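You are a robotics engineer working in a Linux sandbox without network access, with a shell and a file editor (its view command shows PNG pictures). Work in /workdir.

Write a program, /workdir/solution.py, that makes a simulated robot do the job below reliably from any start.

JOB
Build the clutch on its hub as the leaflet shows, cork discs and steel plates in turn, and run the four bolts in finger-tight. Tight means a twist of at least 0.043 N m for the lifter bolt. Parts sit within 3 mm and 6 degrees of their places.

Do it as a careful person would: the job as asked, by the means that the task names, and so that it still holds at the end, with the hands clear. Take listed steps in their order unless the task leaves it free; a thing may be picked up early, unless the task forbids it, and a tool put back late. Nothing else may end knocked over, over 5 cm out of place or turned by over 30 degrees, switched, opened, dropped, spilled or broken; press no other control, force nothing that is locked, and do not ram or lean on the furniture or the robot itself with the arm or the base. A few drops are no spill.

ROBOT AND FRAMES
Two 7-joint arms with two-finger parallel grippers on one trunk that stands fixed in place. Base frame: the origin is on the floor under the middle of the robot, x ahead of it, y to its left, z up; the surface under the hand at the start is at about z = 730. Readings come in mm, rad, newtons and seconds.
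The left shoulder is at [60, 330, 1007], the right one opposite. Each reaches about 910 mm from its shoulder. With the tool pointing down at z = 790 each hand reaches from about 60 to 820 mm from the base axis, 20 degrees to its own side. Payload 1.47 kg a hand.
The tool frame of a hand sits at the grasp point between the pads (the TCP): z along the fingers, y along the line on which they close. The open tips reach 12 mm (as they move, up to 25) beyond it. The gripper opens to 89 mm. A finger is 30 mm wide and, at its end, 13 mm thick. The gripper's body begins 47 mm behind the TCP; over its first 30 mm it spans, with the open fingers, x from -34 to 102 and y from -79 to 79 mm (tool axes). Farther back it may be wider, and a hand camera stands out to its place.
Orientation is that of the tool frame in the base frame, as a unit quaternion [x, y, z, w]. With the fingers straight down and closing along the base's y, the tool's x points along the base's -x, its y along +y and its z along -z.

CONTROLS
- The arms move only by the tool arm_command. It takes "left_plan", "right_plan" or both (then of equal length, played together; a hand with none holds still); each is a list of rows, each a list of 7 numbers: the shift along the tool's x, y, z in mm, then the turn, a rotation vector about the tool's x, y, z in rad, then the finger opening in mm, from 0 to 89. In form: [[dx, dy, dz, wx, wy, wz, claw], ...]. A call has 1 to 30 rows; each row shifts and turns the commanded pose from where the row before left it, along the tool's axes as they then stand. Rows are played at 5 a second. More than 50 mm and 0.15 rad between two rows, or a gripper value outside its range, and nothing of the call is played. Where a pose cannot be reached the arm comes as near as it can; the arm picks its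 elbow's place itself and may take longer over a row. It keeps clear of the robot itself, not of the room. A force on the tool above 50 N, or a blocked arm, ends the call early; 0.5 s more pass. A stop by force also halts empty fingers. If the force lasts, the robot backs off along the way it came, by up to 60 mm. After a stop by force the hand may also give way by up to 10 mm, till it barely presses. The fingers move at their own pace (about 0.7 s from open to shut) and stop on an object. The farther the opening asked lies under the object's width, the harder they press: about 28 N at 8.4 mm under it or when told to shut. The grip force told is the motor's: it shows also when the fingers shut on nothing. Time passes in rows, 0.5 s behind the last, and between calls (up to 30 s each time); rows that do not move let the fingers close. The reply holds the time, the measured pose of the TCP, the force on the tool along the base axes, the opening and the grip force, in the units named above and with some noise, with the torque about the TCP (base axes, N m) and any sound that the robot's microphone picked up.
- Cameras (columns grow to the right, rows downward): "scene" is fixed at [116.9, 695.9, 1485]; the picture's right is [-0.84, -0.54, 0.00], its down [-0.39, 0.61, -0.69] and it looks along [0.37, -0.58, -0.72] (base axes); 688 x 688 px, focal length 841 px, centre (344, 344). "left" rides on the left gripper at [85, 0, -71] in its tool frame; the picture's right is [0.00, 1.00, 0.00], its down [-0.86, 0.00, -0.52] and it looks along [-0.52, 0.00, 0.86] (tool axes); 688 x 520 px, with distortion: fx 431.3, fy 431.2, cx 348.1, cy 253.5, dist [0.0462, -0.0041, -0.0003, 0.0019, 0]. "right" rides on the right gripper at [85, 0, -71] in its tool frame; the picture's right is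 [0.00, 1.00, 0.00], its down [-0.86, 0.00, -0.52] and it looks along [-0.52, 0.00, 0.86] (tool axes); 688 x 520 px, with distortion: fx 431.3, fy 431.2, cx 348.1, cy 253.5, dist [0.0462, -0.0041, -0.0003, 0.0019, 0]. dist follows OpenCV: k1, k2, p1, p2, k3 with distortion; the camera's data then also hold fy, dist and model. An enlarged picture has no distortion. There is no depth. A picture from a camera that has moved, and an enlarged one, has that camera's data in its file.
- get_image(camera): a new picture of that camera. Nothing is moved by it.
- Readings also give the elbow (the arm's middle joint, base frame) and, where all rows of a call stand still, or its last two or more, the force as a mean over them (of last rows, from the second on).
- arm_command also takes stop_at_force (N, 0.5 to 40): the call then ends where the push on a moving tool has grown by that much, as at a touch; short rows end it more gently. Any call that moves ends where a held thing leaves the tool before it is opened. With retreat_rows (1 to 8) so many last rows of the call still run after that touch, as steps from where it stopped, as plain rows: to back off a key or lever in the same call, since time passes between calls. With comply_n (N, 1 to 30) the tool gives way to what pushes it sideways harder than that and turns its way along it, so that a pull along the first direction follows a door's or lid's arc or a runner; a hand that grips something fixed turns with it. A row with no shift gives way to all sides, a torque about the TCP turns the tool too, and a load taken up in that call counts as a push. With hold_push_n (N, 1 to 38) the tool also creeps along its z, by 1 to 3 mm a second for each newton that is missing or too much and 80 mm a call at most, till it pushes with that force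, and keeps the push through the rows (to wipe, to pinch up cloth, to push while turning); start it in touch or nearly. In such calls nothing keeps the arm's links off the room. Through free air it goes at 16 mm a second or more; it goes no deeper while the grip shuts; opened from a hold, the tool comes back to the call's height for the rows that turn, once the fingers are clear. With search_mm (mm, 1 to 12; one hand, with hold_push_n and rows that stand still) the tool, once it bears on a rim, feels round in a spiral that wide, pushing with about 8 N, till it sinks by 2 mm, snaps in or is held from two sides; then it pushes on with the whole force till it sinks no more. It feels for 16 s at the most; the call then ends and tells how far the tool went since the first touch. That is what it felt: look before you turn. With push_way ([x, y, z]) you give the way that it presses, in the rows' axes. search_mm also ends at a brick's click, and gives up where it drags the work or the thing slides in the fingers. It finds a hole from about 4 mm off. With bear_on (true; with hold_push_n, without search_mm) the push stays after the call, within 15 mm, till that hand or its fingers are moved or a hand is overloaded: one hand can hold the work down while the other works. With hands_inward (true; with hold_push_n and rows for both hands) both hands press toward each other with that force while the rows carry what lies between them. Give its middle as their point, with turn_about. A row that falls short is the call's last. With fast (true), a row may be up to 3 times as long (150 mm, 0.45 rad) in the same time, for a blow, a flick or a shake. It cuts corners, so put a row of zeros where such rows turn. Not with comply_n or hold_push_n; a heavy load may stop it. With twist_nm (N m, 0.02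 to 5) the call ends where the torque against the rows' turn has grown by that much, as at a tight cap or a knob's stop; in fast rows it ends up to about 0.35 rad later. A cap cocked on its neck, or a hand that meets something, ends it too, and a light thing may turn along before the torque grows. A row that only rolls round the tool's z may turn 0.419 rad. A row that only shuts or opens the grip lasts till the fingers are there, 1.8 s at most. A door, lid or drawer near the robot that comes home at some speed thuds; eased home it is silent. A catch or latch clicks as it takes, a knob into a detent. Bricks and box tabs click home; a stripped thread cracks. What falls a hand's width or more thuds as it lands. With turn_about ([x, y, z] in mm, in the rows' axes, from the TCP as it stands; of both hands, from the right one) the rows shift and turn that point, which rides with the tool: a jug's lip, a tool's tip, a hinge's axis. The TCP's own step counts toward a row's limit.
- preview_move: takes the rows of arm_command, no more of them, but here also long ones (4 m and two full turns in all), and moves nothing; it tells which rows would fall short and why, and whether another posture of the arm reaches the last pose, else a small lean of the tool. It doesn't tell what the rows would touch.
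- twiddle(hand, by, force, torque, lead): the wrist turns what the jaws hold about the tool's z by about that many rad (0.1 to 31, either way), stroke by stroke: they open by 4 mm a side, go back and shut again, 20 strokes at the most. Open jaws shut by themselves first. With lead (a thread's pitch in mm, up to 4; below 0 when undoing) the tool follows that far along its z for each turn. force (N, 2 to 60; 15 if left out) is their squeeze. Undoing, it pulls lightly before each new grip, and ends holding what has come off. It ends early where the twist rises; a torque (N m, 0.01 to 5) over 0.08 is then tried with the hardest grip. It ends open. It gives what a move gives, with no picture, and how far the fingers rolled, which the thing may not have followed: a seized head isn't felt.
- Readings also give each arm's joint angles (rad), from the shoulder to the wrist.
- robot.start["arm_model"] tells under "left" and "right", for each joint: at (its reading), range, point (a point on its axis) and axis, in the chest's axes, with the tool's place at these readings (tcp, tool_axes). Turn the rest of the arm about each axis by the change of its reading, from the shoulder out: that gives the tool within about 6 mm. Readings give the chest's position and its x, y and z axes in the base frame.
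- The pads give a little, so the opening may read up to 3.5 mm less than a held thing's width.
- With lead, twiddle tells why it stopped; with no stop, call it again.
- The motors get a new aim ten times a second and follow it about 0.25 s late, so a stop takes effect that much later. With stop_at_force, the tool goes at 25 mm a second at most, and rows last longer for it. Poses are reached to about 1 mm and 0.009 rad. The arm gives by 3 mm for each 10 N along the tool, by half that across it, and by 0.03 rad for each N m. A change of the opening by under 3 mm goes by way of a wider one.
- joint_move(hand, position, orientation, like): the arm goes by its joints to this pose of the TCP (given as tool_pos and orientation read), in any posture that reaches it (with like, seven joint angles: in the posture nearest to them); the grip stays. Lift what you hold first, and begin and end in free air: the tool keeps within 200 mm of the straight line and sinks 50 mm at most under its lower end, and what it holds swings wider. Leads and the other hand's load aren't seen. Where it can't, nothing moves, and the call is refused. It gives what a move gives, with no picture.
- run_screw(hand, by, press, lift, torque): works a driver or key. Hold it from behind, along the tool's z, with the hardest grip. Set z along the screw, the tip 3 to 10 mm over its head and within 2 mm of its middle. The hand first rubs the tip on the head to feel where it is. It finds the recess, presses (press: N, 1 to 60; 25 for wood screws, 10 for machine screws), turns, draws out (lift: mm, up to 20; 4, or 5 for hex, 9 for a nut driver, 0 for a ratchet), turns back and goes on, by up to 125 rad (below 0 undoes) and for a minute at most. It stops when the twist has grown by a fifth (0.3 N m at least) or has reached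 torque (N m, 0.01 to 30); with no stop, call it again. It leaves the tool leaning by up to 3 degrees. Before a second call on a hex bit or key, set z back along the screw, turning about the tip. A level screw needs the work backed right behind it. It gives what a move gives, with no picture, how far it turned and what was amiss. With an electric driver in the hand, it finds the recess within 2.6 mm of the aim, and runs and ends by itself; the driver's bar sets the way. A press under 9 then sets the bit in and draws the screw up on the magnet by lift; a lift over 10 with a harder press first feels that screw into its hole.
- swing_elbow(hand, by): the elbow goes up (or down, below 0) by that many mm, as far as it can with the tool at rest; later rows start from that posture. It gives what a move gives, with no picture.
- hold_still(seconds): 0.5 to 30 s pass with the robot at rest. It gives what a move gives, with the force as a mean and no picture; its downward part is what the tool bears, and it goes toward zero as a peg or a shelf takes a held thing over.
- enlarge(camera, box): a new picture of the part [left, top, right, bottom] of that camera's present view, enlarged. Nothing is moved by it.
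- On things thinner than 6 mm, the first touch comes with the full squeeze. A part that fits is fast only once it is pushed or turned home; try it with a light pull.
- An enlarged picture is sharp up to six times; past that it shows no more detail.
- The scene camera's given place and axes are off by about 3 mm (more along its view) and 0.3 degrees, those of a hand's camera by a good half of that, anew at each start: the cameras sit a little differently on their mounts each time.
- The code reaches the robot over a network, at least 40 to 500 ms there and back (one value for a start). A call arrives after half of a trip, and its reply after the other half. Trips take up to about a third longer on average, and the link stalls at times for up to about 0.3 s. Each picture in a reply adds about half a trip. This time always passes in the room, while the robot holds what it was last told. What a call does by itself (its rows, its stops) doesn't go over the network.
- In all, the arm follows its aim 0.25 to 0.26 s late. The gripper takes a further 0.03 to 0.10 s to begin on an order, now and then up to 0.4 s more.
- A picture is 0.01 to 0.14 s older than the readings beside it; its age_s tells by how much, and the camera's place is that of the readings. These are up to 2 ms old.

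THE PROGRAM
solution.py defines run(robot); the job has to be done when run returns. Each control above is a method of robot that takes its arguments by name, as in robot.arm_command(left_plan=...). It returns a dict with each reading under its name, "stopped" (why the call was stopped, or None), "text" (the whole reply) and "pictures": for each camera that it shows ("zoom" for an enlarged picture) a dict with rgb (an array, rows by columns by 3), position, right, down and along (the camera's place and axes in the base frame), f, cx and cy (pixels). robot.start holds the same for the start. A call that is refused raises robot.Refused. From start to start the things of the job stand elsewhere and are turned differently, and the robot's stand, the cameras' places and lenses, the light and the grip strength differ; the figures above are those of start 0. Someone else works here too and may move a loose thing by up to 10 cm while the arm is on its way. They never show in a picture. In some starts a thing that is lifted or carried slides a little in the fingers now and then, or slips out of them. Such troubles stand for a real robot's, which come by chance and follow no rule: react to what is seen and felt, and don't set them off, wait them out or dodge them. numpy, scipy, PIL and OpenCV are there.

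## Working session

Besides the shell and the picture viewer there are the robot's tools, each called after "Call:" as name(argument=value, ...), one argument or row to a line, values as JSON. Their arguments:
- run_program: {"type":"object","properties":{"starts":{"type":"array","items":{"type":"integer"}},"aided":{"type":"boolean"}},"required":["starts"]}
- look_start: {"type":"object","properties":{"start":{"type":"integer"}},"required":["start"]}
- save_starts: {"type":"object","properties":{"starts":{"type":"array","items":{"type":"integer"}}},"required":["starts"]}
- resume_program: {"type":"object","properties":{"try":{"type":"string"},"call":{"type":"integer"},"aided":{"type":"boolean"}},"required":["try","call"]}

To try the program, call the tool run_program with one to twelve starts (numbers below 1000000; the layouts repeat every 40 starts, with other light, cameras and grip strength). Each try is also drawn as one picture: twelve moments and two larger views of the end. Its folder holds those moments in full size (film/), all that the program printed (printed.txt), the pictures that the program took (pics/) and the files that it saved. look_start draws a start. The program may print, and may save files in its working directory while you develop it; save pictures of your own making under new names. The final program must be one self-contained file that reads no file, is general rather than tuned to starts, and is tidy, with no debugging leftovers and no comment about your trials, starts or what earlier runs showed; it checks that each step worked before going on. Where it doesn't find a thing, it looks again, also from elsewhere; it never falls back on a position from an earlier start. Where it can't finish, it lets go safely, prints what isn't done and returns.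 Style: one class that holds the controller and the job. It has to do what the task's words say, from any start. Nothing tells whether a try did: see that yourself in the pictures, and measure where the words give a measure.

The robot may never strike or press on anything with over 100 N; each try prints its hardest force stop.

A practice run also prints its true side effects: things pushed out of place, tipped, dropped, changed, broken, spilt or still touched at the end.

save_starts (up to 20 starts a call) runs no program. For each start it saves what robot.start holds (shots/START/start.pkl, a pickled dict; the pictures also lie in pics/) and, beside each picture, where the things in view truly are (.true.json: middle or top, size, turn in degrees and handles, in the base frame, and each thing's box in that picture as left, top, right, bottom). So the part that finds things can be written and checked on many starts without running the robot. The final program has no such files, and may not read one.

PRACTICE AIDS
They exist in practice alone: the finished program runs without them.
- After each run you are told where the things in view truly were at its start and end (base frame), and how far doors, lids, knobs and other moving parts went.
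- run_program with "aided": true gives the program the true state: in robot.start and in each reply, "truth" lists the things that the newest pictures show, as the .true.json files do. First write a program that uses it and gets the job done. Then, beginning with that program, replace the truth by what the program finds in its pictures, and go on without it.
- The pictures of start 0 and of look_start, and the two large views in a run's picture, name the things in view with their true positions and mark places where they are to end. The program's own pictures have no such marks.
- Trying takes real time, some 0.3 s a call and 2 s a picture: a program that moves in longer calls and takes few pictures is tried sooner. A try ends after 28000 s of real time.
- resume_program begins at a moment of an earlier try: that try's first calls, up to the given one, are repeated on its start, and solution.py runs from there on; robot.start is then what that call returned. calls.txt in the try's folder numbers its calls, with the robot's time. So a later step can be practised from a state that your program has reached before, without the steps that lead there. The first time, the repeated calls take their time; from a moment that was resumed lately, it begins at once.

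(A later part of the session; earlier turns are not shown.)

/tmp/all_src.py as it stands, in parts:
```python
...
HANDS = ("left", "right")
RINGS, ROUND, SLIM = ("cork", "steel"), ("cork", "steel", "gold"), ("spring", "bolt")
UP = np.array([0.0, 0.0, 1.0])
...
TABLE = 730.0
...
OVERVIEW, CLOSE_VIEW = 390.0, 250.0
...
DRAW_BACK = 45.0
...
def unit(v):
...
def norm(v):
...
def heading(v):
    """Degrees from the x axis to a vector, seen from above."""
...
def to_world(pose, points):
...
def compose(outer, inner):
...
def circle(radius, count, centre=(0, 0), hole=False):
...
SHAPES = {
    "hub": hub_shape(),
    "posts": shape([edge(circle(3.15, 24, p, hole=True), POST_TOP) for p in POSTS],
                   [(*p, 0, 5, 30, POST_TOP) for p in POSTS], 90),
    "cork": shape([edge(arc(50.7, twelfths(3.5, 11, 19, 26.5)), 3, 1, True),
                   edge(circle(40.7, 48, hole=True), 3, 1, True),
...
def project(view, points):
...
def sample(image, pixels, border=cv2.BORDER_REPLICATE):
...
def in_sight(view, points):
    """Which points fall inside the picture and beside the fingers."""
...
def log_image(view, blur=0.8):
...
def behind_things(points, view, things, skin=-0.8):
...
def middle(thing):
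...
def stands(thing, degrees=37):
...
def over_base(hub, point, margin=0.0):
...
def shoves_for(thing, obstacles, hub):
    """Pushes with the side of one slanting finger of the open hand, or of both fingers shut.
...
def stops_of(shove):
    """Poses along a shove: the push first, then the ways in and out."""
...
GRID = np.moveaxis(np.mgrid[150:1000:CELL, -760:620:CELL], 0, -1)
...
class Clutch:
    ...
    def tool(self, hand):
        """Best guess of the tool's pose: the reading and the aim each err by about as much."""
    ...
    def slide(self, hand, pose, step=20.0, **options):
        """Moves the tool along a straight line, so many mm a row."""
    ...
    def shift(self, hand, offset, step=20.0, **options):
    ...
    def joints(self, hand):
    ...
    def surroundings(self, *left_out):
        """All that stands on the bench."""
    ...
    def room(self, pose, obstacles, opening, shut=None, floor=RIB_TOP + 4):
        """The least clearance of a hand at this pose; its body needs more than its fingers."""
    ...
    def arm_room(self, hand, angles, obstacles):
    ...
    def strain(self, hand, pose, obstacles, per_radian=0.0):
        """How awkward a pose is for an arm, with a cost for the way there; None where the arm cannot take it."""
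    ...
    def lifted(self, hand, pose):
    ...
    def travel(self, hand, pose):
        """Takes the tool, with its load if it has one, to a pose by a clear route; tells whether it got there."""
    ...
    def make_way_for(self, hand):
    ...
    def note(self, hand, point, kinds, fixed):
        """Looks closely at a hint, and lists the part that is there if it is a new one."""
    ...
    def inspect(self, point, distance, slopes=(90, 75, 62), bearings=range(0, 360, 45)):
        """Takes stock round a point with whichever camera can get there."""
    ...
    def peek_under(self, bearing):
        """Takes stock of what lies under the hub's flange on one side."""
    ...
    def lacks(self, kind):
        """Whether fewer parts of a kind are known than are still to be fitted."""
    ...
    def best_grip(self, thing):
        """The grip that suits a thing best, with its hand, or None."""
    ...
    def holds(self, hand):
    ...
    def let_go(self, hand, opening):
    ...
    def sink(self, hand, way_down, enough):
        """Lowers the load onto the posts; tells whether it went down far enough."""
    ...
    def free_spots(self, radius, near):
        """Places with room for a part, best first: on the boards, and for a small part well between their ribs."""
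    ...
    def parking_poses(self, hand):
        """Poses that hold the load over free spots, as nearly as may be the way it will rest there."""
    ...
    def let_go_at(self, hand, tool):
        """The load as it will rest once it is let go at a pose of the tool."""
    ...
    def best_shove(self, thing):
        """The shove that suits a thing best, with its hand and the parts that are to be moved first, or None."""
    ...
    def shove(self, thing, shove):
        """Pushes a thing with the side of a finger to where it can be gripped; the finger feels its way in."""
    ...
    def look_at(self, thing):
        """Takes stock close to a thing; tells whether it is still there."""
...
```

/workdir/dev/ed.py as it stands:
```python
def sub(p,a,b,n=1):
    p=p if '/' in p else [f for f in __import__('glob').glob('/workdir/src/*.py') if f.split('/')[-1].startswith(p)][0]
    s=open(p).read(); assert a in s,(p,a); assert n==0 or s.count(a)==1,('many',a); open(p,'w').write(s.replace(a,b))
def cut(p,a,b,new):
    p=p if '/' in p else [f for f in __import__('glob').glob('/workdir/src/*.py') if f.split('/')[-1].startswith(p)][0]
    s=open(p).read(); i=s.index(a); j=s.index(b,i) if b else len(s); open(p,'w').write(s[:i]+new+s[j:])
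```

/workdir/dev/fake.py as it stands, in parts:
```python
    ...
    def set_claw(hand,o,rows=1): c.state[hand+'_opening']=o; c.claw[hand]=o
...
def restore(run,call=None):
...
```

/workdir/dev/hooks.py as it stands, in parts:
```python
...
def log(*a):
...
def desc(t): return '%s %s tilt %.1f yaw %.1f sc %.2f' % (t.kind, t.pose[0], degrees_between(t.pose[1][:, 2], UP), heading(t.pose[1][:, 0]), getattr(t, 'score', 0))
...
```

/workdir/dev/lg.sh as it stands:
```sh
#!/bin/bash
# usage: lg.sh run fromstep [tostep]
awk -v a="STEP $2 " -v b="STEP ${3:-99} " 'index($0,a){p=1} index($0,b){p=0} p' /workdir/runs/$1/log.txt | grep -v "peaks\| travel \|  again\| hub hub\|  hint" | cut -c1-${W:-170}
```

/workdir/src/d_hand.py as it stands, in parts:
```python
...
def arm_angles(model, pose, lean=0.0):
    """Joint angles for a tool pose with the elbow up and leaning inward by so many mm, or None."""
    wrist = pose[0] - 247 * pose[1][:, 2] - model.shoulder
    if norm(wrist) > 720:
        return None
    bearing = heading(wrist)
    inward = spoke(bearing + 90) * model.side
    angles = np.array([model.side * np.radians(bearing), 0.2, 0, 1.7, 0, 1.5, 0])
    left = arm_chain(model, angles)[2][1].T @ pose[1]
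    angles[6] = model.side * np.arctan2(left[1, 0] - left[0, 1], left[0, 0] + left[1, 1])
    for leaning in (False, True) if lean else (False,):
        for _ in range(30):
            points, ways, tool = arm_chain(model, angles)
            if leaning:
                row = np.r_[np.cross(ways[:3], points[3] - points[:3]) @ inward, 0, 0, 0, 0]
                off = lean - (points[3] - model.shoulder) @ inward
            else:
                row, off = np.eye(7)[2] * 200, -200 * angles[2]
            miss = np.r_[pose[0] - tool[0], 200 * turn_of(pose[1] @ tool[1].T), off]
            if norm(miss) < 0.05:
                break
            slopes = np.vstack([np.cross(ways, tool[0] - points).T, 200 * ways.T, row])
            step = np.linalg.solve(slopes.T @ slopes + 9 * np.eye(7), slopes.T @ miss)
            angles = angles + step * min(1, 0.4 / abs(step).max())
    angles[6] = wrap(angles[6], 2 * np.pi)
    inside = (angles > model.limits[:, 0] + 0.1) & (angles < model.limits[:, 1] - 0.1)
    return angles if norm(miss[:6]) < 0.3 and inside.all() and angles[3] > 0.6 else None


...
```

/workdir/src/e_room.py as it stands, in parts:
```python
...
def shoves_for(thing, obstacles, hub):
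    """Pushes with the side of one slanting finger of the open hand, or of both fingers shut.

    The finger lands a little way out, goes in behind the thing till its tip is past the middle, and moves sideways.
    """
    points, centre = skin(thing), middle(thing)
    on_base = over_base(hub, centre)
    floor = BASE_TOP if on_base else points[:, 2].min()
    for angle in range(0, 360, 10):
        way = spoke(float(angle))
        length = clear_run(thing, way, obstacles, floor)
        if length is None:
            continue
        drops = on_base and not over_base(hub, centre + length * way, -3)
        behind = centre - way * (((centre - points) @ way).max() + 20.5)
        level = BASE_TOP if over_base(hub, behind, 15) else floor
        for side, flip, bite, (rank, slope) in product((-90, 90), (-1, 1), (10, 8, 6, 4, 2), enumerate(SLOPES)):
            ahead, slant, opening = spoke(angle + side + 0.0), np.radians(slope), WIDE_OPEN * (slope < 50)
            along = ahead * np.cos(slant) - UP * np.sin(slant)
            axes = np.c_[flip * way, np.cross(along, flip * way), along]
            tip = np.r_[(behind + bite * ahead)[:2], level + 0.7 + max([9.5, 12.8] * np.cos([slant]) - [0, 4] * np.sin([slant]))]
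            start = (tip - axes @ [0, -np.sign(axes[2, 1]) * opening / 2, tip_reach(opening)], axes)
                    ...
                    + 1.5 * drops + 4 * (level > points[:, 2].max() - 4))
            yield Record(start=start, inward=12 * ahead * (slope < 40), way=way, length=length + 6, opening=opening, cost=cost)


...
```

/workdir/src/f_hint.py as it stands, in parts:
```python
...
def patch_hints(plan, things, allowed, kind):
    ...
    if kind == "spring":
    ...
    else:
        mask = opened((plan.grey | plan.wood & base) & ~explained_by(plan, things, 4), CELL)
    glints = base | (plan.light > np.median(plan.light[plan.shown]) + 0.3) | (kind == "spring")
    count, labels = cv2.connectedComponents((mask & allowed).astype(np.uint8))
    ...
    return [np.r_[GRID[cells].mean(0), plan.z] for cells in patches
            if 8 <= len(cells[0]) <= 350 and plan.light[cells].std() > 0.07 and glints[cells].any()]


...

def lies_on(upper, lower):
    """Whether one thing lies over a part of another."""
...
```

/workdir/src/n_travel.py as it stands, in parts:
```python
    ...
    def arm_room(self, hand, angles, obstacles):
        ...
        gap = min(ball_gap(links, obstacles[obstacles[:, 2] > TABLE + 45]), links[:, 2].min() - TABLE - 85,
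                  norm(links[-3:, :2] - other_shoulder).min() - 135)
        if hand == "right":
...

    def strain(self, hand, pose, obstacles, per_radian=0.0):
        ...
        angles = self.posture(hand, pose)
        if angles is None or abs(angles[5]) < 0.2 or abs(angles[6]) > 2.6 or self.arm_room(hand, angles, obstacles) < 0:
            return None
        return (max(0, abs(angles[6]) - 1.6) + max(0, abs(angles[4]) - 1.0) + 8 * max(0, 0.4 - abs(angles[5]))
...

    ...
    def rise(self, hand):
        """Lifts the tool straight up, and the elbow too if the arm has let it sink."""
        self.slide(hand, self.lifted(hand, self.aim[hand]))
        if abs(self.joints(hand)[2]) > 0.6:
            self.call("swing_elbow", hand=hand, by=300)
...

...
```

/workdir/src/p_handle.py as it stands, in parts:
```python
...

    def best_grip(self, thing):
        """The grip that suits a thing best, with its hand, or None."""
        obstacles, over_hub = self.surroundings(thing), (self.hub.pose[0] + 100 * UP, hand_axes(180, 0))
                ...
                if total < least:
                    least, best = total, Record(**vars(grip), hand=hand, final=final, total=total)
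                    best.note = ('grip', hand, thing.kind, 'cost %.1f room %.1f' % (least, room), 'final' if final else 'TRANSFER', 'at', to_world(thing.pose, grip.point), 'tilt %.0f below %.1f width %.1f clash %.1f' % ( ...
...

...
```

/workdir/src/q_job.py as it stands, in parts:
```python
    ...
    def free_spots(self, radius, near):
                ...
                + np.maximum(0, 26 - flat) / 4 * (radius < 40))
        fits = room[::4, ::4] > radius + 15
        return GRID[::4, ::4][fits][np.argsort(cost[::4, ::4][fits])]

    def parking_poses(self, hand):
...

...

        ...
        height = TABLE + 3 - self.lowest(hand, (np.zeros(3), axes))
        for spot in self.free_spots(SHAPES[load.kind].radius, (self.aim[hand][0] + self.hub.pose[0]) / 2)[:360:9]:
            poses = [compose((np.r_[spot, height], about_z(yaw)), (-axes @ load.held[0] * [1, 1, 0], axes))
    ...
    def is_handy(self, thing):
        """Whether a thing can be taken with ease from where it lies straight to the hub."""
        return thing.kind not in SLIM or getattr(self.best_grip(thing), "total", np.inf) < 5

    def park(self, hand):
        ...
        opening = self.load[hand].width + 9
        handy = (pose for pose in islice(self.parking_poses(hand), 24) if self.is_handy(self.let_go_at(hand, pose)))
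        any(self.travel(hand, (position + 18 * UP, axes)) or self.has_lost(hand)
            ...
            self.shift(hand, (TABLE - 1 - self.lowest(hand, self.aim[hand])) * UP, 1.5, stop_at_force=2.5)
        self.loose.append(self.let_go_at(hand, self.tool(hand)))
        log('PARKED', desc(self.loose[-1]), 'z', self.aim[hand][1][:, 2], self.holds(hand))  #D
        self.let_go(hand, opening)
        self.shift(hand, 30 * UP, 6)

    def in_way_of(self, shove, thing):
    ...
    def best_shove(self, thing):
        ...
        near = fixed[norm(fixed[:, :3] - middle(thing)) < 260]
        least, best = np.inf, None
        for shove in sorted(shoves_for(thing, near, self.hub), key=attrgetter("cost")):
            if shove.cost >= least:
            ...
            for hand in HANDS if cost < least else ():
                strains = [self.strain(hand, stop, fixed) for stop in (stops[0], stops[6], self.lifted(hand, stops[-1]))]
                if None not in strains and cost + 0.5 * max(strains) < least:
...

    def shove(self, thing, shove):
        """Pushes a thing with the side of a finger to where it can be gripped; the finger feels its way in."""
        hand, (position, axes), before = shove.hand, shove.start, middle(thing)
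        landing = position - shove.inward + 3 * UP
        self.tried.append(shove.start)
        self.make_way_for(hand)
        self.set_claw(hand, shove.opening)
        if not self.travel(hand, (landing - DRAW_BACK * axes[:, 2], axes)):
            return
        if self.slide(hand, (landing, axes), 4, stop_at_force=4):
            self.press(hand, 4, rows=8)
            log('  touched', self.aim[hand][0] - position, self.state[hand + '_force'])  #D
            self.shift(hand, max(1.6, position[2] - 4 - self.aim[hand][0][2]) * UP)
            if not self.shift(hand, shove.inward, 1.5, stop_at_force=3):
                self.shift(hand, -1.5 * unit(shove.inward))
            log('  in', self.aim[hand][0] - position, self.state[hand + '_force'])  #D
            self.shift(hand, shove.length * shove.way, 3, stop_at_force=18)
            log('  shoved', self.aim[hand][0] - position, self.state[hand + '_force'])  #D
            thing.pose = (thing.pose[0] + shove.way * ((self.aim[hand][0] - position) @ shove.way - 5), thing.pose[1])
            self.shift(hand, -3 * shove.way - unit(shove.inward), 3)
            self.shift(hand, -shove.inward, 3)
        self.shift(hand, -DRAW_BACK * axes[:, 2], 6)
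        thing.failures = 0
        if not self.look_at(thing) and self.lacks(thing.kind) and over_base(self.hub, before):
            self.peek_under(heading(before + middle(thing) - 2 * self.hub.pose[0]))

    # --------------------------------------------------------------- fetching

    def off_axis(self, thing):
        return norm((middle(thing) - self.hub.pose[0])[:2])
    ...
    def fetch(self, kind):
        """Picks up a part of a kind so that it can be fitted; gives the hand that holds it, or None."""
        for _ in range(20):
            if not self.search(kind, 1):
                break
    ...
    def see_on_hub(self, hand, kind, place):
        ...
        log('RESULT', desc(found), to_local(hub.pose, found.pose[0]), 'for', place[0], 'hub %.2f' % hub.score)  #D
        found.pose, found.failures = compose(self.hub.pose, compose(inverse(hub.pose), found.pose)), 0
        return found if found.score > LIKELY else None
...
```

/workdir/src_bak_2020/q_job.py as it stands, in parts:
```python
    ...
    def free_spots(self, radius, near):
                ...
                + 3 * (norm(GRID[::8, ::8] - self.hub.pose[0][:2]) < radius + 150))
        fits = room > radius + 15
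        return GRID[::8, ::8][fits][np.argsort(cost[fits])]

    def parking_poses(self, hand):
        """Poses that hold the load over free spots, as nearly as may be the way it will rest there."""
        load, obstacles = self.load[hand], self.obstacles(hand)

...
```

View /workdir/view/a.png

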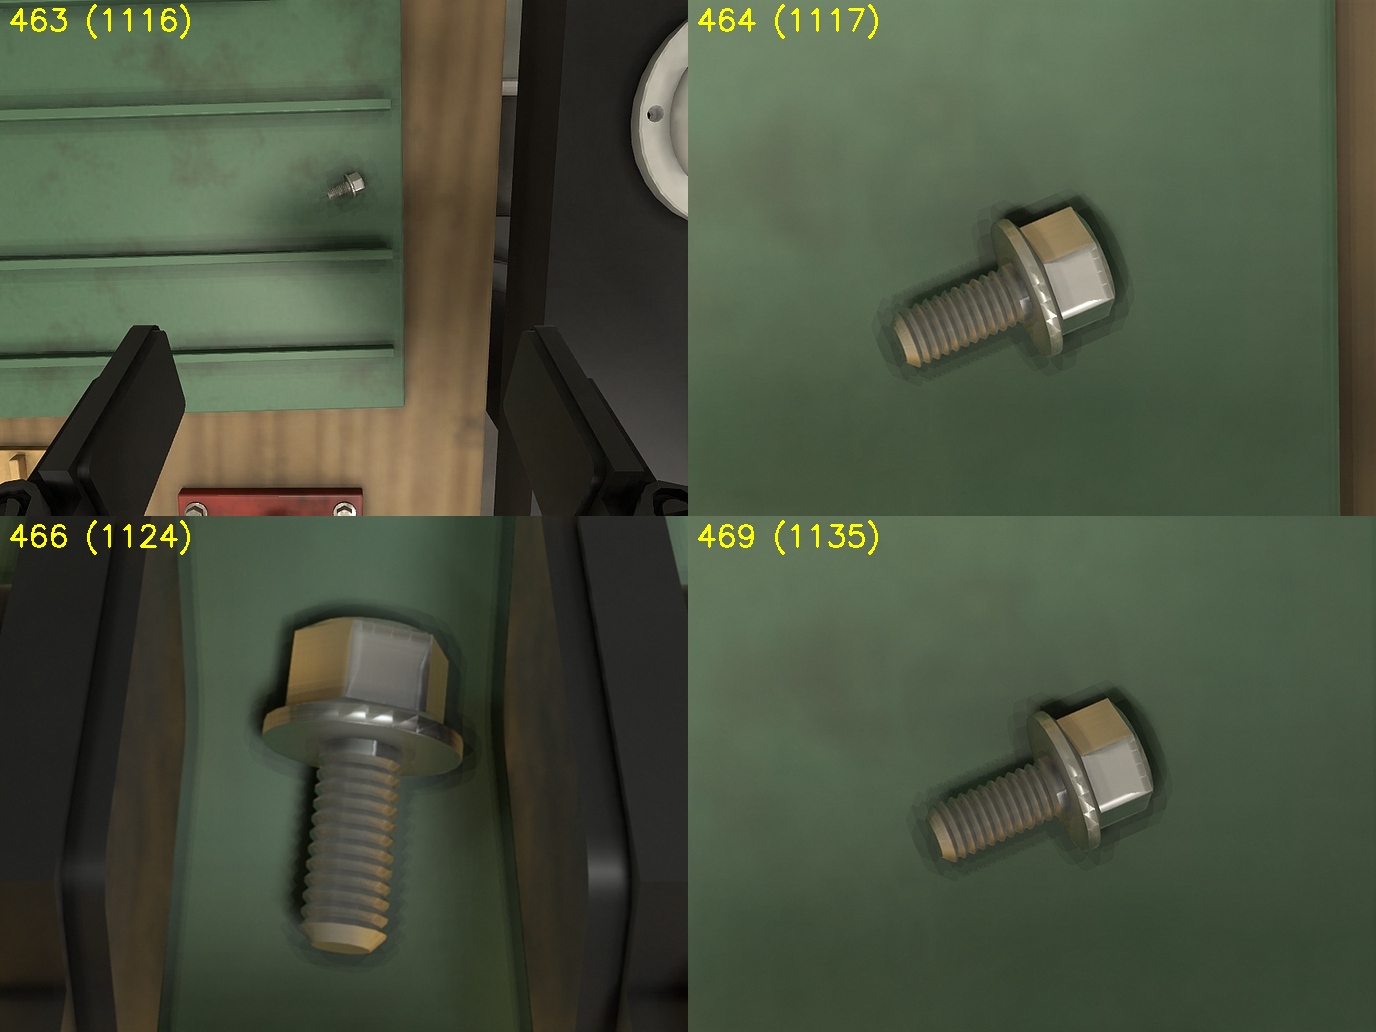

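```bash
cd /workdir/dev; timeout 300 python3 -u - <<'EOF'
from ed import *
# 1 shove
cut('q_job','    def shove(self, thing, shove):','    # --------------------------------------------------------------- fetching','''    def shove(self, thing, shove):
        """Pushes a thing with the side of a finger to where it can be gripped, if the finger gets in behind it."""
        hand, (position, axes), before = shove.hand, shove.start, middle(thing)
        landing, inward = position - shove.inward, unit(shove.inward)
        self.tried.append(shove.start)
        self.make_way_for(hand)
        self.set_claw(hand, shove.opening)
        if not self.travel(hand, (landing - DRAW_BACK * axes[:, 2], axes)):
            return
        if not self.slide(hand, (landing, axes), 4, stop_at_force=4):
            self.shift(hand, 1.5 * UP)
        log('  landed', self.aim[hand][0] - landing, self.state[hand + '_force'])  #D
        if norm(self.aim[hand][0] - landing) < 7:
            if not self.shift(hand, shove.inward, 1.5, stop_at_force=5):
                self.shift(hand, -1.5 * inward)
            log('  in', self.aim[hand][0] - position, self.state[hand + '_force'])  #D
            if (position - self.aim[hand][0]) @ inward < shove.bite:
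                self.shift(hand, shove.length * shove.way, 3, stop_at_force=18)
                log('  shoved', self.aim[hand][0] - position, self.state[hand + '_force'])  #D
                gone = (self.aim[hand][0] - position) @ shove.way - 5
                thing.pose = (thing.pose[0] + gone * shove.way, thing.pose[1])
                self.shift(hand, -3 * shove.way - inward, 3)
            self.shift(hand, -shove.inward, 3, stop_at_force=8)
        self.shift(hand, -DRAW_BACK * axes[:, 2], 6)
        thing.failures = 0
        if not self.look_at(thing) and self.lacks(thing.kind) and over_base(self.hub, before):
            self.peek_under(heading(before + middle(thing) - 2 * self.hub.pose[0]))

''')
sub('e_room','level + 0.7 + max(','level + 1 + max(')
sub('e_room','''            yield Record(start=start, inward=12 * ahead * (slope < 40), way=way, length=length + 6, opening=opening, cost=cost)''',
'''            yield Record(start=start, inward=12 * ahead * (slope < 40), bite=bite, way=way, length=length + 6,
                         opening=opening, cost=cost)''')
# 2
sub('n_travel','norm(links[-3:, :2] - other_shoulder).min() - 135)','norm(links[-3:, :2] - other_shoulder).min() - 160)')
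sub('n_travel','''        if angles is None or abs(angles[5]) < 0.2 or abs(angles[6]) > 2.6 or self.arm_room(hand, angles, obstacles) < 0:
''','''        if (angles is None or angles[3] > 2.9 or abs(angles[5]) < 0.2 or abs(angles[6]) > 2.6
                or self.arm_room(hand, angles, obstacles) < 0):
''')
sub('n_travel','''        """Lifts the tool straight up, and the elbow too if the arm has let it sink."""
        self.slide(hand, self.lifted(hand, self.aim[hand]))
''','''        """Lifts the tool straight up; unfolds the arm if it is cramped, and lifts the elbow if it has sunk."""
        self.slide(hand, self.lifted(hand, self.aim[hand]))
        if self.joints(hand)[3] > 2.75:
            outward = unit((self.aim[hand][0] - self.arms[hand].shoulder) * [1, 1, 0])
            self.shift(hand, 60 * outward + 20 * UP, stop_at_force=8)
''')
sub('q_job','''                strains = [self.strain(hand, stop, fixed) for stop in (stops[0], stops[6], self.lifted(hand, stops[-1]))]''',
'''                strains = [self.strain(hand, stop, fixed) for stop in (*stops[::3], self.lifted(hand, stops[-1]))]''')
# 3
sub('q_job','''        found.pose, found.failures = compose(self.hub.pose''','''        if kind in RINGS and ring_by_colour(view, found.pose, [hub]) != kind:
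            return None
        found.pose, found.failures = compose(self.hub.pose''')
sub('f_hint','''def lies_on(upper, lower):''','''def ring_by_colour(view, pose, covers):
    """Whether the ring that a view shows at a pose is of cork or of steel."""
    band = to_world(pose, circle(45.7, 60)[0] + 2.5 * UP)
    red, green, _ = sample(log_image(view), project(view, band)).T
    shown = in_sight(view, band) & ~behind_things(band, view, covers)
    return "cork" if (shown * np.sign(red - green - 0.17)).sum() > 0 else "steel"


def lies_on(upper, lower):''')
# 4
sub('f_hint','''    glints = base | (plan.light > np.median(plan.light[plan.shown]) + 0.3) | (kind == "spring")''','''    glints = base | (plan.light > min(np.median(plan.light[plan.shown]) + 0.3, 5.55)) | (kind == "spring")''')
sub('f_hint','plan.light[cells].std() > 0.07','plan.light[cells].std() > 0.05')
# 5
sub('q_job','''        self.loose.append(self.let_go_at(hand, self.tool(hand)))
        log('PARKED', desc(self.loose[-1]), 'z', self.aim[hand][1][:, 2], self.holds(hand))  #D
        self.let_go(hand, opening)
        self.shift(hand, 30 * UP, 6)
''','''        thing = self.let_go_at(hand, self.tool(hand))
        log('PARKED', desc(thing), 'z', self.aim[hand][1][:, 2], self.holds(hand))  #D
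        self.let_go(hand, opening)
        self.shift(hand, 30 * UP, 6)
        if thing.kind == "bolt" and not stands(thing):
            self.inspect(middle(thing), CLOSE_VIEW)
        else:
            self.loose.append(thing)
''')
sub('q_job','        for _ in range(20):\n            if not self.search','        for _ in range(30):\n            if not self.search')
EOF
timeout 500 python3 -u - <<'EOF'
from fake import *
import time
c=restore('064_start149',1106); h='left'; print(c.load[h])
t0=time.time()
for i,pose in enumerate(islice(c.parking_poses(h),90)):
    th=c.let_go_at(h,pose); g=c.best_grip(th)
    print(i,middle(th),'head %.0f'%heading(th.pose[1][:,2]),None if g is None else (g.hand,round(g.total,1),g.final),'%.1f'%(time.time()-t0))
EOF
```

```text
namespace(kind='bolt', held=(array([ 0.11,  0.81, 16.67]), array([[ 0.99,  0.16,  0.01],
       [-0.16,  0.99,  0.  ],
       [-0.01, -0.01,  1.  ]])), width=5.8)
0 [ 278.68 -292.18  738.82] head -150 ('left', np.float64(13.0), np.False_) 1.9
1 [ 281.75 -295.28  738.82] head -120 ('left', np.float64(13.6), np.False_) 3.0
2 [ 417.75 -287.28  738.82] head -120 ('right', np.float64(8.0), True) 5.5
3 [ 421.96 -288.42  738.82] head -90 ('right', np.float64(12.4), np.False_) 7.1
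4 [ 430.42 -280.04  738.82] head -0 ('right', np.float64(12.4), np.False_) 8.5
5 [ 429.28 -284.25  738.82] head -30 ('right', np.float64(12.4), np.False_) 9.8
6 [ 417.75 -303.28  738.82] head -120 ('left', np.float64(13.1), np.False_) 11.9
7 [ 421.96 -304.42  738.82] head -90 ('right', np.float64(12.4), np.False_) 13.1
8 [ 430.42 -296.04  738.82] head -0 ('right', np.float64(12.4), np.False_) 14.7
9 [ 429.28 -300.25  738.82] head -30 ('right', np.float64(13.4), np.False_) 16.1
10 [ 457.75 -287.28  738.82] head -120 ('right', np.float64(8.2), True) 18.2
11 [ 461.96 -288.42  738.82] head -90 ('right', np.float64(12.4), np.False_) 19.5
12 [ 470.42 -280.04  738.82] head -0 ('right', np.float64(12.4), np.False_) 20.6
13 [ 469.28 -284.25  738.82] head -30 ('right', np.float64(12.4), np.False_) 22.0
14 [ 465.75 -287.28  738.82] head -120 ('right', np.float64(8.1), True) 23.8
15 [ 469.96 -288.42  738.82] head -90 ('right', np.float64(12.4), np.False_) 25.1
16 [ 478.42 -280.04  738.82] head -0 ('right', np.float64(12.4), np.False_) 26.2
17 [ 477.28 -284.25  738.82] head -30 ('right', np.float64(12.4), np.False_) 27.4
18 [ 457.75 -303.28  738.82] head -120 ('right', np.float64(12.9), np.False_) 28.5
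19 [ 461.96 -304.42  738.82] head -90 ('right', np.float64(12.4), np.False_) 29.5
20 [ 470.42 -296.04  738.82] head -0 ('right', np.float64(12.4), np.False_) 30.5
21 [ 469.28 -300.25  738.82] head -30 ('right', np.float64(13.4), np.False_) 31.5
22 [ 449.75 -223.28  738.82] head -120 ('right', np.float64(6.1), True) 32.6
23 [ 453.96 -224.42  738.82] head -90 ('right', np.float64(5.5), True) 33.9
24 [ 461.32 -211.82  738.82] head 30 ('left', np.float64(7.9), True) 34.7
25 [ 462.42 -216.04  738.82] head -0 ('right', np.float64(12.4), np.False_) 35.8
26 [ 461.28 -220.25  738.82] head -30 ('right', np.float64(13.4), np.False_) 37.4
27 [ 501.96 -288.42  738.82] head -90 ('right', np.float64(12.4), np.False_) 38.6
28 [ 510.42 -280.04  738.82] head -0 ('left', np.float64(13.1), np.False_) 39.6
29 [ 509.28 -284.25  738.82] head -30 ('right', np.float64(12.4), np.False_) 40.7
30 [ 294.68 -228.18  738.82] head -150 ('left', np.float64(19.0), np.False_) 42.1
31 [ 309.28 -228.25  738.82] head -30 ('left', np.float64(19.0), np.False_) 43.6
32 [ 465.75 -223.28  738.82] head -120 ('right', np.float64(6.0), True) 44.4
33 [ 469.96 -224.42  738.82] head -90 ('right', np.float64(5.1), True) 45.5
34 [ 477.32 -211.82  738.82] head 30 ('right', np.float64(17.0), np.False_) 47.0
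35 [ 478.42 -216.04  738.82] head -0 ('right', np.float64(12.4), np.False_) 47.9
36 [ 477.28 -220.25  738.82] head -30 ('right', np.float64(17.0), np.False_) 49.7
37 [ 286.68 -292.18  738.82] head -150 ('left', np.float64(13.0), np.False_) 50.6
38 [ 289.75 -295.28  738.82] head -120 ('left', np.float64(13.6), np.False_) 51.6
39 [ 390.68 -220.18  738.82] head -150 ('left', np.float64(6.3), True) 52.6
40 [ 393.75 -223.28  738.82] head -120 ('right', np.float64(6.5), True) 53.9
41 [ 406.42 -216.04  738.82] head -0 ('right', np.float64(12.4), np.False_) 55.1
42 [ 405.28 -220.25  738.82] head -30 ('right', np.float64(13.4), np.False_) 56.2
43 [ 401.75 -223.28  738.82] head -120 ('right', np.float64(6.4), True) 57.4
44 [ 414.42 -216.04  738.82] head -0 ('right', np.float64(12.4), np.False_) 58.6
45 [ 413.28 -220.25  738.82] head -30 ('right', np.float64(13.4), np.False_) 59.9
46 [ 409.75 -223.28  738.82] head -120 ('right', np.float64(6.3), True) 61.1
47 [ 421.32 -211.82  738.82] head 30 ('left', np.float64(5.9), True) 61.8
48 [ 413.96 -224.42  738.82] head -90 ('right', np.float64(5.6), True) 63.1
49 [ 422.42 -216.04  738.82] head -0 ('right', np.float64(12.4), np.False_) 64.1
50 [ 421.28 -220.25  738.82] head -30 ('right', np.float64(13.4), np.False_) 65.2
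51 [445.28 115.75 738.82] head -30 ('right', np.float64(6.5), True) 66.1
52 [ 305.75 -351.28  738.82] head -120 ('left', np.float64(13.3), np.False_) 66.7
53 [ 309.96 -352.42  738.82] head -90 ('left', np.float64(14.4), np.False_) 67.3
54 [ 310.68 -220.18  738.82] head -150 ('left', np.float64(13.1), np.False_) 68.1
55 [ 325.28 -220.25  738.82] head -30 ('right', np.float64(13.4), np.False_) 69.3
56 [ 501.96 -304.42  738.82] head -90 ('right', np.float64(12.4), np.False_) 70.2
57 [ 510.42 -296.04  738.82] head -0 ('right', np.float64(11.9), np.False_) 70.9
58 [ 509.28 -300.25  738.82] head -30 ('right', np.float64(13.4), np.False_) 71.9
59 [ 322.18 -231.32  738.82] head -60 ('left', np.float64(19.0), np.False_) 73.4
60 [ 310.68 -228.18  738.82] head -150 ('left', np.float64(19.0), np.False_) 75.1
61 [ 325.28 -228.25  738.82] head -30 ('right', np.float64(19.0), np.False_) 76.7
62 [ 362.18 -287.32  738.82] head -60 ('left', np.float64(12.2), np.False_) 78.1
63 [ 353.75 -287.28  738.82] head -120 ('right', np.float64(13.4), np.False_) 79.4
64 [ 350.68 -284.18  738.82] head -150 ('right', np.float64(13.4), np.False_) 80.5
65 [ 357.96 -288.42  738.82] head -90 ('right', np.float64(13.3), np.False_) 82.2
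66 [ 365.28 -284.25  738.82] head -30 ('right', np.float64(13.1), np.False_) 83.5
67 [ 262.68 -292.18  738.82] head -150 ('left', np.float64(13.0), np.False_) 84.6
68 [ 265.75 -295.28  738.82] head -120 ('left', np.float64(13.7), np.False_) 85.5
```

```bash
cd /workdir/dev; timeout 300 python3 -u - <<'EOF'
from ed import *
sub('q_job','''        fits = room[::4, ::4] > radius + 15
        return GRID[::4, ::4][fits][np.argsort(cost[::4, ::4][fits])]
''','''        fits = room > radius + 15
        spots = GRID[fits][np.argsort(cost[fits])]
        while len(spots):
            yield spots[0]
            spots = spots[norm(spots - spots[0]) > 55]
''')
sub('q_job','''        for spot in self.free_spots(SHAPES[load.kind].radius, (self.aim[hand][0] + self.hub.pose[0]) / 2)[:360:9]:''',
'''        for spot in self.free_spots(SHAPES[load.kind].radius, (self.aim[hand][0] + self.hub.pose[0]) / 2):''')
sub('q_job','''        return thing.kind not in SLIM or getattr(self.best_grip(thing), "total", np.inf) < 5''','''        return thing.kind not in SLIM or self.best_grip(thing, 6) is not None''')
sub('q_job','islice(self.parking_poses(hand), 24)','islice(self.parking_poses(hand), 60)')
sub('p_handle','''    def best_grip(self, thing):
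        """The grip that suits a thing best, with its hand, or None."""''','''    def best_grip(self, thing, least=np.inf):
        """The grip that suits a thing best, with its hand, or None if none costs under the least."""''')
sub('p_handle','''        least, best = np.inf, None
        for cost, grip, pose in sorted(grips''','''        best = None
        for cost, grip, pose in sorted(grips''')
sub('p_handle',', hand=hand, final=final, total=total)',', hand=hand, final=final)')
EOF
timeout 500 python3 -u - <<'EOF'
from fake import *
import time
c=restore('064_start149',1106); h='left'
t0=time.time()
for i,pose in enumerate(islice(c.parking_poses(h),60)):
    th=c.let_go_at(h,pose); g=c.best_grip(th,6)
    if g: print(i,middle(th),'head %.0f'%heading(th.pose[1][:,2]),g.note[:5],'%.1f'%(time.time()-t0))
print(time.time()-t0)
EOF
W=230 ./lg.sh 064_start147 8 | grep -v "carry\|inspect\|HEIGHT\|  bolt \|REFUSED\|  miss\|  load" | head -70
```

```text
13 [ 417.96 -226.42  738.82] head -90 ('grip', 'right', 'bolt', 'cost 5.6 room 21.2', 'final') 4.6
29 [ 473.96 -224.42  738.82] head -90 ('grip', 'right', 'bolt', 'cost 5.0 room 16.7', 'final') 11.3
34 [ 413.32 -157.82  738.82] head 30 ('grip', 'left', 'bolt', 'cost 5.2 room 8.9', 'final') 12.7
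49 [497.96 -10.42 738.82] head -90 ('grip', 'right', 'bolt', 'cost 1.9 room 12.9', 'final') 17.4
50 [502.25   5.28 738.82] head 60 ('grip', 'left', 'bolt', 'cost 1.3 room 8.4', 'final') 18.4
52 [493.75  64.72 738.82] head -120 ('grip', 'left', 'bolt', 'cost 1.4 room 4.3', 'final') 21.0
53 [498.04  80.42 738.82] head 90 ('grip', 'left', 'bolt', 'cost 1.9 room 12.9', 'final') 22.2
54 [ 491.96 -172.42  738.82] head -90 ('grip', 'right', 'bolt', 'cost 4.9 room 16.7', 'final') 23.1
57 [513.96 -64.42 738.82] head -90 ('grip', 'right', 'bolt', 'cost 1.8 room 12.9', 'final') 25.0
58 [518.25 -48.72 738.82] head 60 ('grip', 'left', 'bolt', 'cost 4.2 room 4.5', 'final') 27.0
28.723349809646606
[419/209] STEP 8 spring 454.8 cpu 78 wall 749 {'joint_move': 69.7, 'arm_command': 179.8, 'enlarge': 262.6}
[424/213] grip right spring cost 0.0 room 12.9 final at [704.91  -6.91 750.1 ] tilt 1 below 7.0 width 16.0 clash -7.7 z [ 0.43 -0.25 -0.87]
[429/215]   close in [-0.18 -0.64  0.33] depth 6.7 of 7.0 aside 0.6 push 0.9
[430/215]   shut 16.2 22.8 [1.2, -0.2, 0.4]
[432/216] turns [(15.3, 60.1), (15.5, 60.1), (15.6, 60.1), (15.7, 60.1)]
[436/217]   sank 13.8 of 13.5 [0.5, -0.5, -0.3]
[441/218] RESULT spring [594.63 -58.61 786.53] tilt 0.9 yaw -119.9 sc 0.72 [14.7  15.55 48.72] for [14.85 14.85 46.  ] hub 0.62
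[441/218] MISFIT [0.71 2.72 0.9  0.  ]
[456/231] grip right spring cost 4.4 room 0.5 final at [595.42 -60.88 800.35] tilt 1 below 7.0 width 16.0 clash -63.9 z [ 0.    0.5  -0.87]
[462/233]   close in [0.32 0.41 1.16] depth 5.8 of 7.0 aside 0.3 push 2.0
[463/233]   shut 16.0 22.5 [0.3, 0.1, 2.5]
[465/234] turns [(15.1, 60.1), (15.2, 60.1), (15.2, 60.1), (15.4, 60.1)]
[469/235]   sank 13.3 of 13.5 [1.9, 0.4, 0.2]
[474/236] RESULT spring [594.38 -59.84 784.8 ] tilt 0.6 yaw -119.9 sc 0.77 [14.71 14.66 45.39] for [14.85 14.85 46.  ] hub 0.79
[474/236] STEP 9 spring 516.8 cpu 91 wall 848 {'joint_move': 77.4, 'arm_command': 210.0, 'enlarge': 294.7}
[479/239] grip left spring cost 2.6 room 20.1 final at [844.7   38.19 745.44] tilt 0 below 7.0 width 16.0 clash -9.2 z [ 0.67  0.   -0.74]
[484/241]   close in [ 0.52  1.46 -0.05] depth 7.1 of 7.0 aside 1.5 push -0.1
[485/241]   shut 16.0 22.7 [0.0, 1.1, 0.1]
[487/242] turns [(15.7, 60.1), (15.8, 60.1), (15.8, 60.1), (15.9, 60.1)]
[495/245] arm_command STOP stopped in row 4 (left hand): touch
[496/245] arm_command STOP stopped in row 2 (left hand): it sank and bears again, or is held from two sides
[496/245] the left tool went since the first touch: [-1.4, 1.5, -25.4] | stopped in row 2 (left hand): it sank and bears again, or is held from two sides; the commanded pose is now the measured one
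[496/245]   sank 26.6 of 13.5 [-0.8, -0.3, 1.2]
[501/246] RESULT spring [564.82 -89.82 784.38] tilt 1.6 yaw -89.9 sc 0.77 [-14.73 -15.29  44.92] for [-14.85 -14.85  46.  ] hub 0.68
[501/246] STEP 10 spring 555.1 cpu 95 wall 898 {'joint_move': 84.0, 'arm_command': 230.0, 'enlarge': 308.5}
[509/252] SHOVE right spring [ 583.36 -130.1   737.48] tilt 0.9 yaw -165.6 sc 0.80 rel [  3.58 -55.49  10.48] way [ 0.87 -0.5   0.  ] 22.0 slope 38 bite 10 cost 2.2 blockers []
[514/252]   touched [ -5.46 -10.41  -3.74] [-1.1, -0.7, 2.7]
[516/252] arm_command STOP stopped in row 4 (right hand): touch
[517/252]   in [-6.31 -8.31 -0.84] [0.8, 0.9, 1.7]
[518/252]   shoved [ 12.74 -19.31  -0.84] [-1.0, 0.2, 1.1]
[534/262] grip right spring cost 4.0 room 4.8 final at [ 595.36 -137.17  752.68] tilt 1 below 4.5 width 16.0 clash -4.9 z [-0.04  0.17 -0.98]
[540/264]   close in [-0.44 -0.12 -0.21] depth 4.7 of 4.5 aside 0.5 push -1.0
[541/264]   shut 16.0 23.3 [1.0, 0.2, 0.1]
[545/265] turns [(15.4, 60.1), (15.5, 60.1), (15.6, 61.1), (15.8, 60.1)]
[553/268]   sank 13.4 of 13.5 [0.9, -0.5, 0.1]
[558/269] RESULT spring [565.41 -60.06 784.37] tilt 0.4 yaw -74.9 sc 0.79 [-14.56  14.53  44.84] for [-14.85  14.85  46.  ] hub 0.69
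[558/269] STEP 11 spring 625.7 cpu 108 wall 993 {'joint_move': 93.2, 'arm_command': 255.8, 'enlarge': 339.9}
[563/273] SHOVE right spring [ 620.69 -103.71  737.89] tilt 0.7 yaw 0.7 sc 0.78 rel [ 41.04 -29.04  10.89] way [0.87 0.5  0.  ] 30.0 slope 38 bite 10 cost 3.5 blockers []
[568/273]   touched [  6.57 -10.71  -3.94] [-0.7, -0.6, 2.6]
[570/273] arm_command STOP stopped in row 4 (right hand): touch
[571/273]   in [  4.32 -10.91  -2.84] [-0.1, 0.3, 1.2]
[572/273]   shoved [30.3   4.09 -2.84] [-0.8, -0.3, 1.5]
[581/277] GONE spring [640.86 -92.07 737.89] tilt 0.7 yaw 0.7 sc 0.78
[594/288] NEW spring [626.83 -93.44 739.56] tilt 0.4 yaw 165.1 sc 0.79
[599/292] SHOVE right spring [626.74 -94.06 738.9 ] tilt 0.2 yaw 165.2 sc 0.79 rel [ 47.04 -19.25  11.9 ] way [0.77 0.64 0.  ] 34.0 slope 38 bite 10 cost 6.8 blockers []
[604/292]   touched [ 7.63 -9.45 -4.04] [0.4, -1.5, 2.4]
[606/292] arm_command STOP stopped in row 3 (right hand): touch
[607/292]   in [ 7.79 -8.5  -3.04] [0.0, -0.7, 1.5]
[608/292]   shoved [33.84 13.36 -3.04] [-0.3, -1.0, 2.2]
[611/292] RISE right [  2.  79.   9.  27.  33. 105. -34.]
[617/296] GONE spring [649.35 -75.09 738.9 ] tilt 0.2 yaw 165.2 sc 0.79
[630/307] NEW spring [630.34 -83.12 737.68] tilt 1.0 yaw 0.2 sc 0.81
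[635/311] SHOVE right spring [630.01 -82.66 737.43] tilt 1.0 yaw 0.2 sc 0.81 rel [50.46 -7.95 10.42] way [0.77 0.64 0.  ] 30.0 slope 32 bite 6 cost 8.7 blockers []
[640/311]   touched [  7.84 -10.1   -4.69] [2.1, -0.6, 1.8]
[642/311] arm_command STOP stopped in row 5 (right hand): touch
[643/311]   in [ 5.1  -6.55 -2.59] [0.0, 0.1, 2.1]
[644/311]   shoved [28.09 12.74 -2.59] [0.0, -0.9, 2.5]
[647/311] RISE right [  3.  85.   8.  21.  40. 108. -33.]
[653/315] GONE spring [648.93 -66.78 737.43] tilt 1.0 yaw 0.2 sc 0.81
[666/326] NEW spring [632.13 -75.77 737.83] tilt 1.0 yaw 15.1 sc 0.85
[671/330] NO GRIP spring [631.73 -75.95 738.06] tilt 0.5 yaw 15.2 sc 0.85 rel [52.11 -1.21 11.06]
[676/334] NO GRIP spring [632.24 -75.56 737.43] tilt 1.0 yaw 15.3 sc 0.85 rel [52.69 -0.87 10.43]
[681/338] NO GRIP spring [631.79 -75.51 737.51] tilt 1.0 yaw 15.5 sc 0.85 rel [52.25 -0.8  10.51]
[686/342] NO GRIP spring [631.59 -75.4  737.17] tilt 1.1 yaw 15.6 sc 0.85 rel [52.06 -0.7  10.17]
[691/346] NO GRIP spring [631.7  -75.29 737.16] tilt 1.0 yaw 15.6 sc 0.85 rel [52.17 -0.57 10.15]
[696/350] NO GRIP spring [631.77 -75.3  737.11] tilt 1.1 yaw 15.7 sc 0.85 rel [52.25 -0.57 10.11]
[701/354] NO GRIP spring [631.87 -75.34 737.18] tilt 1.0 yaw 15.7 sc 0.85 rel [52.33 -0.62 10.18]
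[706/358] NO GRIP spring [631.84 -75.34 737.17] tilt 1.0 yaw 15.8 sc 0.85 rel [52.31 -0.62 10.17]
[711/362] NO GRIP spring [632.01 -75.4  737.33] tilt 1.0 yaw 15.9 sc 0.85 rel [52.46 -0.69 10.33]
[716/366] NO GRIP spring [631.9  -75.35 737.23] tilt 1.0 yaw 16.0 sc 0.85 rel [52.36 -0.65 10.23]
```

```bash
cd /workdir/dev; timeout 500 python3 -u - <<'EOF'
from fake import *
import time, collections
c=restore('064_start147',676)
th=[t for t in c.loose if t.kind=='spring'][0]; print(desc(th), middle(th)-c.hub.pose[0], desc(c.hub))
for t in c.loose: print(desc(t), middle(t)-c.hub.pose[0])
fixed=c.surroundings(*c.loose); near=fixed[norm(fixed[:, :3] - middle(th)) < 260]
S=sorted(shoves_for(th,near,c.hub),key=attrgetter('cost')); print(len(S), sorted({round(heading(s.way)) for s in S}))
n=collections.Counter()
for s in S:
    stops=stops_of(s); r=[c.room(st,near,s.opening,floor=TABLE+5) for st in stops]
    if min(r)<0: n['room']+=1; continue
    res={h:[c.strain(h,st,fixed) for st in (*stops[::3],c.lifted(h,stops[-1]))] for h in HANDS}
    n['fit']+=1
    if n['fit']<25: print(round(heading(s.way)),s.length,s.bite,s.start[1][:,2],s.start[1][:,0],round(s.cost,1),{h:[None if x is None else round(x,1) for x in v] for h,v in res.items()})
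print(n)
t0=time.time(); s=c.best_shove(th); print(s and s.note, time.time()-t0)
EOF
```

```text
spring [631.73 -75.95 738.06] tilt 0.5 yaw 15.2 sc 0.85 [52.11 -1.21 11.06] hub [579.72 -74.78 738.  ] tilt 0.0 yaw 0.1 sc 0.81
bolt [649.22 -42.49 731.31] tilt 0.5 yaw 11.4 sc 0.63 [69.41 32.32  3.51]
bolt [ 471.66 -174.89  728.79] tilt 0.7 yaw 19.3 sc 0.66 [-108.15 -100.18    0.99]
bolt [473.29 -96.1  728.71] tilt 0.7 yaw 6.5 sc 0.68 [-106.53  -21.38    0.91]
bolt [843.74 -57.15 729.09] tilt 0.8 yaw 9.2 sc 0.65 [264.16  17.55   1.29]
star [520.11  45.36 733.89] tilt 8.5 yaw -22.8 sc 0.75 [-59.59 119.56  -0.3 ]
spring [631.73 -75.95 738.06] tilt 0.5 yaw 15.2 sc 0.85 [52.11 -1.21 11.06]
3080 [-120, -110, -90, -80, -70, -60, -50, -40, -30, -20, -10, 0, 10, 20, 30, 40, 50, 60, 70, 80, 110, 120]
-90 46.0 10 [-0.71  0.   -0.71] [ 0.  1. -0.] 2.4 {'left': [None, None, None, None, None, None], 'right': [None, None, None, None, None, None]}
-90 46.0 10 [-0.71  0.   -0.71] [-0. -1.  0.] 2.4 {'left': [None, None, None, None, None, None], 'right': [None, None, None, None, None, None]}
-90 46.0 10 [-0.79  0.   -0.62] [ 0.  1. -0.] 2.7 {'left': [None, None, None, None, None, None], 'right': [None, None, None, None, None, None]}
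-90 46.0 8 [-0.79  0.   -0.62] [ 0.  1. -0.] 2.7 {'left': [None, None, None, None, None, None], 'right': [None, None, None, None, None, None]}
-90 46.0 10 [-0.79  0.   -0.62] [-0. -1.  0.] 2.7 {'left': [None, None, None, None, None, None], 'right': [None, None, None, None, None, None]}
-90 46.0 8 [-0.79  0.   -0.62] [-0. -1.  0.] 2.7 {'left': [None, None, None, None, None, None], 'right': [None, None, None, None, None, None]}
-90 46.0 10 [-0.85  0.   -0.53] [ 0.  1. -0.] 3.0 {'left': [None, None, None, None, None, None], 'right': [None, None, None, None, None, None]}
-90 46.0 8 [-0.85  0.   -0.53] [ 0.  1. -0.] 3.0 {'left': [None, None, None, None, None, None], 'right': [None, None, None, None, None, None]}
-90 46.0 10 [-0.85  0.   -0.53] [-0. -1.  0.] 3.0 {'left': [None, None, None, None, None, None], 'right': [None, None, None, None, None, None]}
-90 46.0 8 [-0.85  0.   -0.53] [-0. -1.  0.] 3.0 {'left': [None, None, None, None, None, None], 'right': [None, None, None, None, None, None]}
-90 46.0 10 [-0.89  0.   -0.45] [ 0.  1. -0.] 3.3 {'left': [None, None, None, None, None, None], 'right': [None, None, None, None, None, None]}
-90 46.0 8 [-0.89  0.   -0.45] [ 0.  1. -0.] 3.3 {'left': [None, None, None, None, None, None], 'right': [None, None, None, None, None, None]}
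-90 46.0 10 [-0.89  0.   -0.45] [-0. -1.  0.] 3.3 {'left': [None, None, None, None, None, None], 'right': [None, None, None, None, None, None]}
-90 46.0 8 [-0.89  0.   -0.45] [-0. -1.  0.] 3.3 {'left': [None, None, None, None, None, None], 'right': [None, None, None, None, None, None]}
60 26.0 10 [-0.68  0.39 -0.62] [-0.5  -0.87 -0.  ] 3.4 {'left': [None, None, None, None, None, None], 'right': [None, None, None, None, None, None]}
60 26.0 8 [-0.68  0.39 -0.62] [-0.5  -0.87 -0.  ] 3.4 {'left': [None, None, None, None, None, None], 'right': [None, None, None, None, None, None]}
60 26.0 10 [-0.68  0.39 -0.62] [0.5  0.87 0.  ] 3.4 {'left': [None, None, None, None, None, None], 'right': [None, None, None, None, None, None]}
60 26.0 8 [-0.68  0.39 -0.62] [0.5  0.87 0.  ] 3.4 {'left': [None, None, None, None, None, None], 'right': [None, None, None, None, None, None]}
-60 26.0 8 [-0.68 -0.39 -0.62] [-0.5   0.87 -0.  ] 3.4 {'left': [None, None, None, None, None, None], 'right': [None, None, None, None, None, None]}
-60 26.0 8 [-0.68 -0.39 -0.62] [ 0.5  -0.87  0.  ] 3.4 {'left': [None, None, None, None, None, None], 'right': [None, None, None, None, None, None]}
70 30.0 10 [-0.74  0.27 -0.62] [-0.34 -0.94 -0.  ] 3.5 {'left': [None, None, None, None, None, None], 'right': [None, None, None, None, None, None]}
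70 30.0 8 [-0.74  0.27 -0.62] [-0.34 -0.94 -0.  ] 3.5 {'left': [None, None, None, None, None, None], 'right': [None, None, None, None, None, None]}
70 30.0 10 [-0.74  0.27 -0.62] [0.34 0.94 0.  ] 3.5 {'left': [None, None, None, None, None, None], 'right': [None, None, None, None, None, None]}
70 30.0 8 [-0.74  0.27 -0.62] [0.34 0.94 0.  ] 3.5 {'left': [None, None, None, None, None, None], 'right': [None, None, None, None, None, None]}
Counter({'room': 2740, 'fit': 340})
None 43.675793170928955
```

```bash
cd /workdir/dev; cat under.py; cat truth.py; cat layouts.py; ls ../shots | tr '\n' ' '
```

```text
from fake import *
import re
ims=[]
for run in sorted(glob.glob('/workdir/runs/058_*')+glob.glob('/workdir/runs/060_*')):
    run=run.split('/')[-1]; c=None
    for L in open(f'/workdir/runs/{run}/log.txt'):
        if 'STEP 0' in L: break
        m=re.match(r'\[(\d+)/(\d+)\]   hint (bolt|spring) \[([^\]]*)\]',L)
        if not m: continue
        c=c or restore(run,200)
        point=np.r_[np.array(m[4].split(),float),PART_LEVEL]
        if norm((point-c.hub.pose[0])[:2])>FLANGE: continue
        v=runviews(run,[int(m[2])])[int(m[2])]; t0=time.time()
        f=recognise(v,point,(m[3],),BASE_TOP,[c.hub])
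        print(run,m[2],L.split('proof')[1].strip()[:75],'->',desc(f)[len(m[3]):],'%.2f r %.0f'%(f.proof,c.off_axis(f)),convincing(f,.06),'%.1fs'%(time.time()-t0))
        if m[3]=='bolt': ims.append(draw(v,[f],covers=[c.hub],col=(0,255,0) if convincing(f,.06) else (0,0,255)))
mont(ims,6,'/workdir/view/a.png',330)
import json
def truth(s):
    T={}
    for c in ['scene','left','right']:
        for t in json.load(open(f'/workdir/shots/{s}/pics/000_{c}.true.json'))['things']:
            T[(t['name'],tuple(t['centre']))]=t
    return list(T.values())
from fake import *
import truth,re
H=pickle.load(open('hubs.pkl','rb')); H={k:v[:2] for k,v in H.items()}
for run in sorted(glob.glob('/workdir/runs/05[5-8]_*')+glob.glob('/workdir/runs/060_*')):
    s=int(run.split('start')[1])%40
    for L in open(run+'/log.txt'):
        m=re.search(r'\] hub hub \[([^\]]*)\]',L)
        if m: H[s]=np.array(m[1].split(),float)[:2]; break
from collections import Counter
for s in range(40):
    T=truth.truth(s)
    if s not in H:
        S=pickle.load(open(f'/workdir/shots/{s}/start.pkl','rb')); v=make_view(S['pictures']['scene'])
        import io,contextlib
        with contextlib.redirect_stdout(io.StringIO()): hs=hub_hints(plan_of(v,BASE_TOP+15))
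        hs=[p for p in hs if -250<p[1]<60]
        if not hs: print(s,'no hub'); continue
        H[s]=hs[0][:2]
    h=H[s]; out=[]
    for t in T:
        d=np.array(t['centre'][:2])-h
        k=t['name'].split()[0]; k={'blue':'spring','lifter':'bolt'}.get(k,k)
        if norm(d)<dict(star=80,spring=66,bolt=66).get(k,105): out.append('%s(%d,%d,%d)r%d'%(k,*d,t['centre'][2],norm(d)))
        elif k in SLIM and t['tilt']>30: out.append('%sT%d(%d,%d)'%(k,t['tilt'],*d))
    n=Counter(t['name'].split()[0] for t in T)
    print(s,h.round(),' '.join(out),'| missing',{k:v-n[k] for k,v in dict(cork=4,steel=3,gold=1,star=1,blue=4,lifter=4).items() if n[k]!=v})
0 1 10 11 12 13 14 15 16 17 18 19 2 20 21 22 23 24 25 26 27 28 29 3 30 31 32 33 34 35 36 37 38 39 4 5 6 7 8 9 
```

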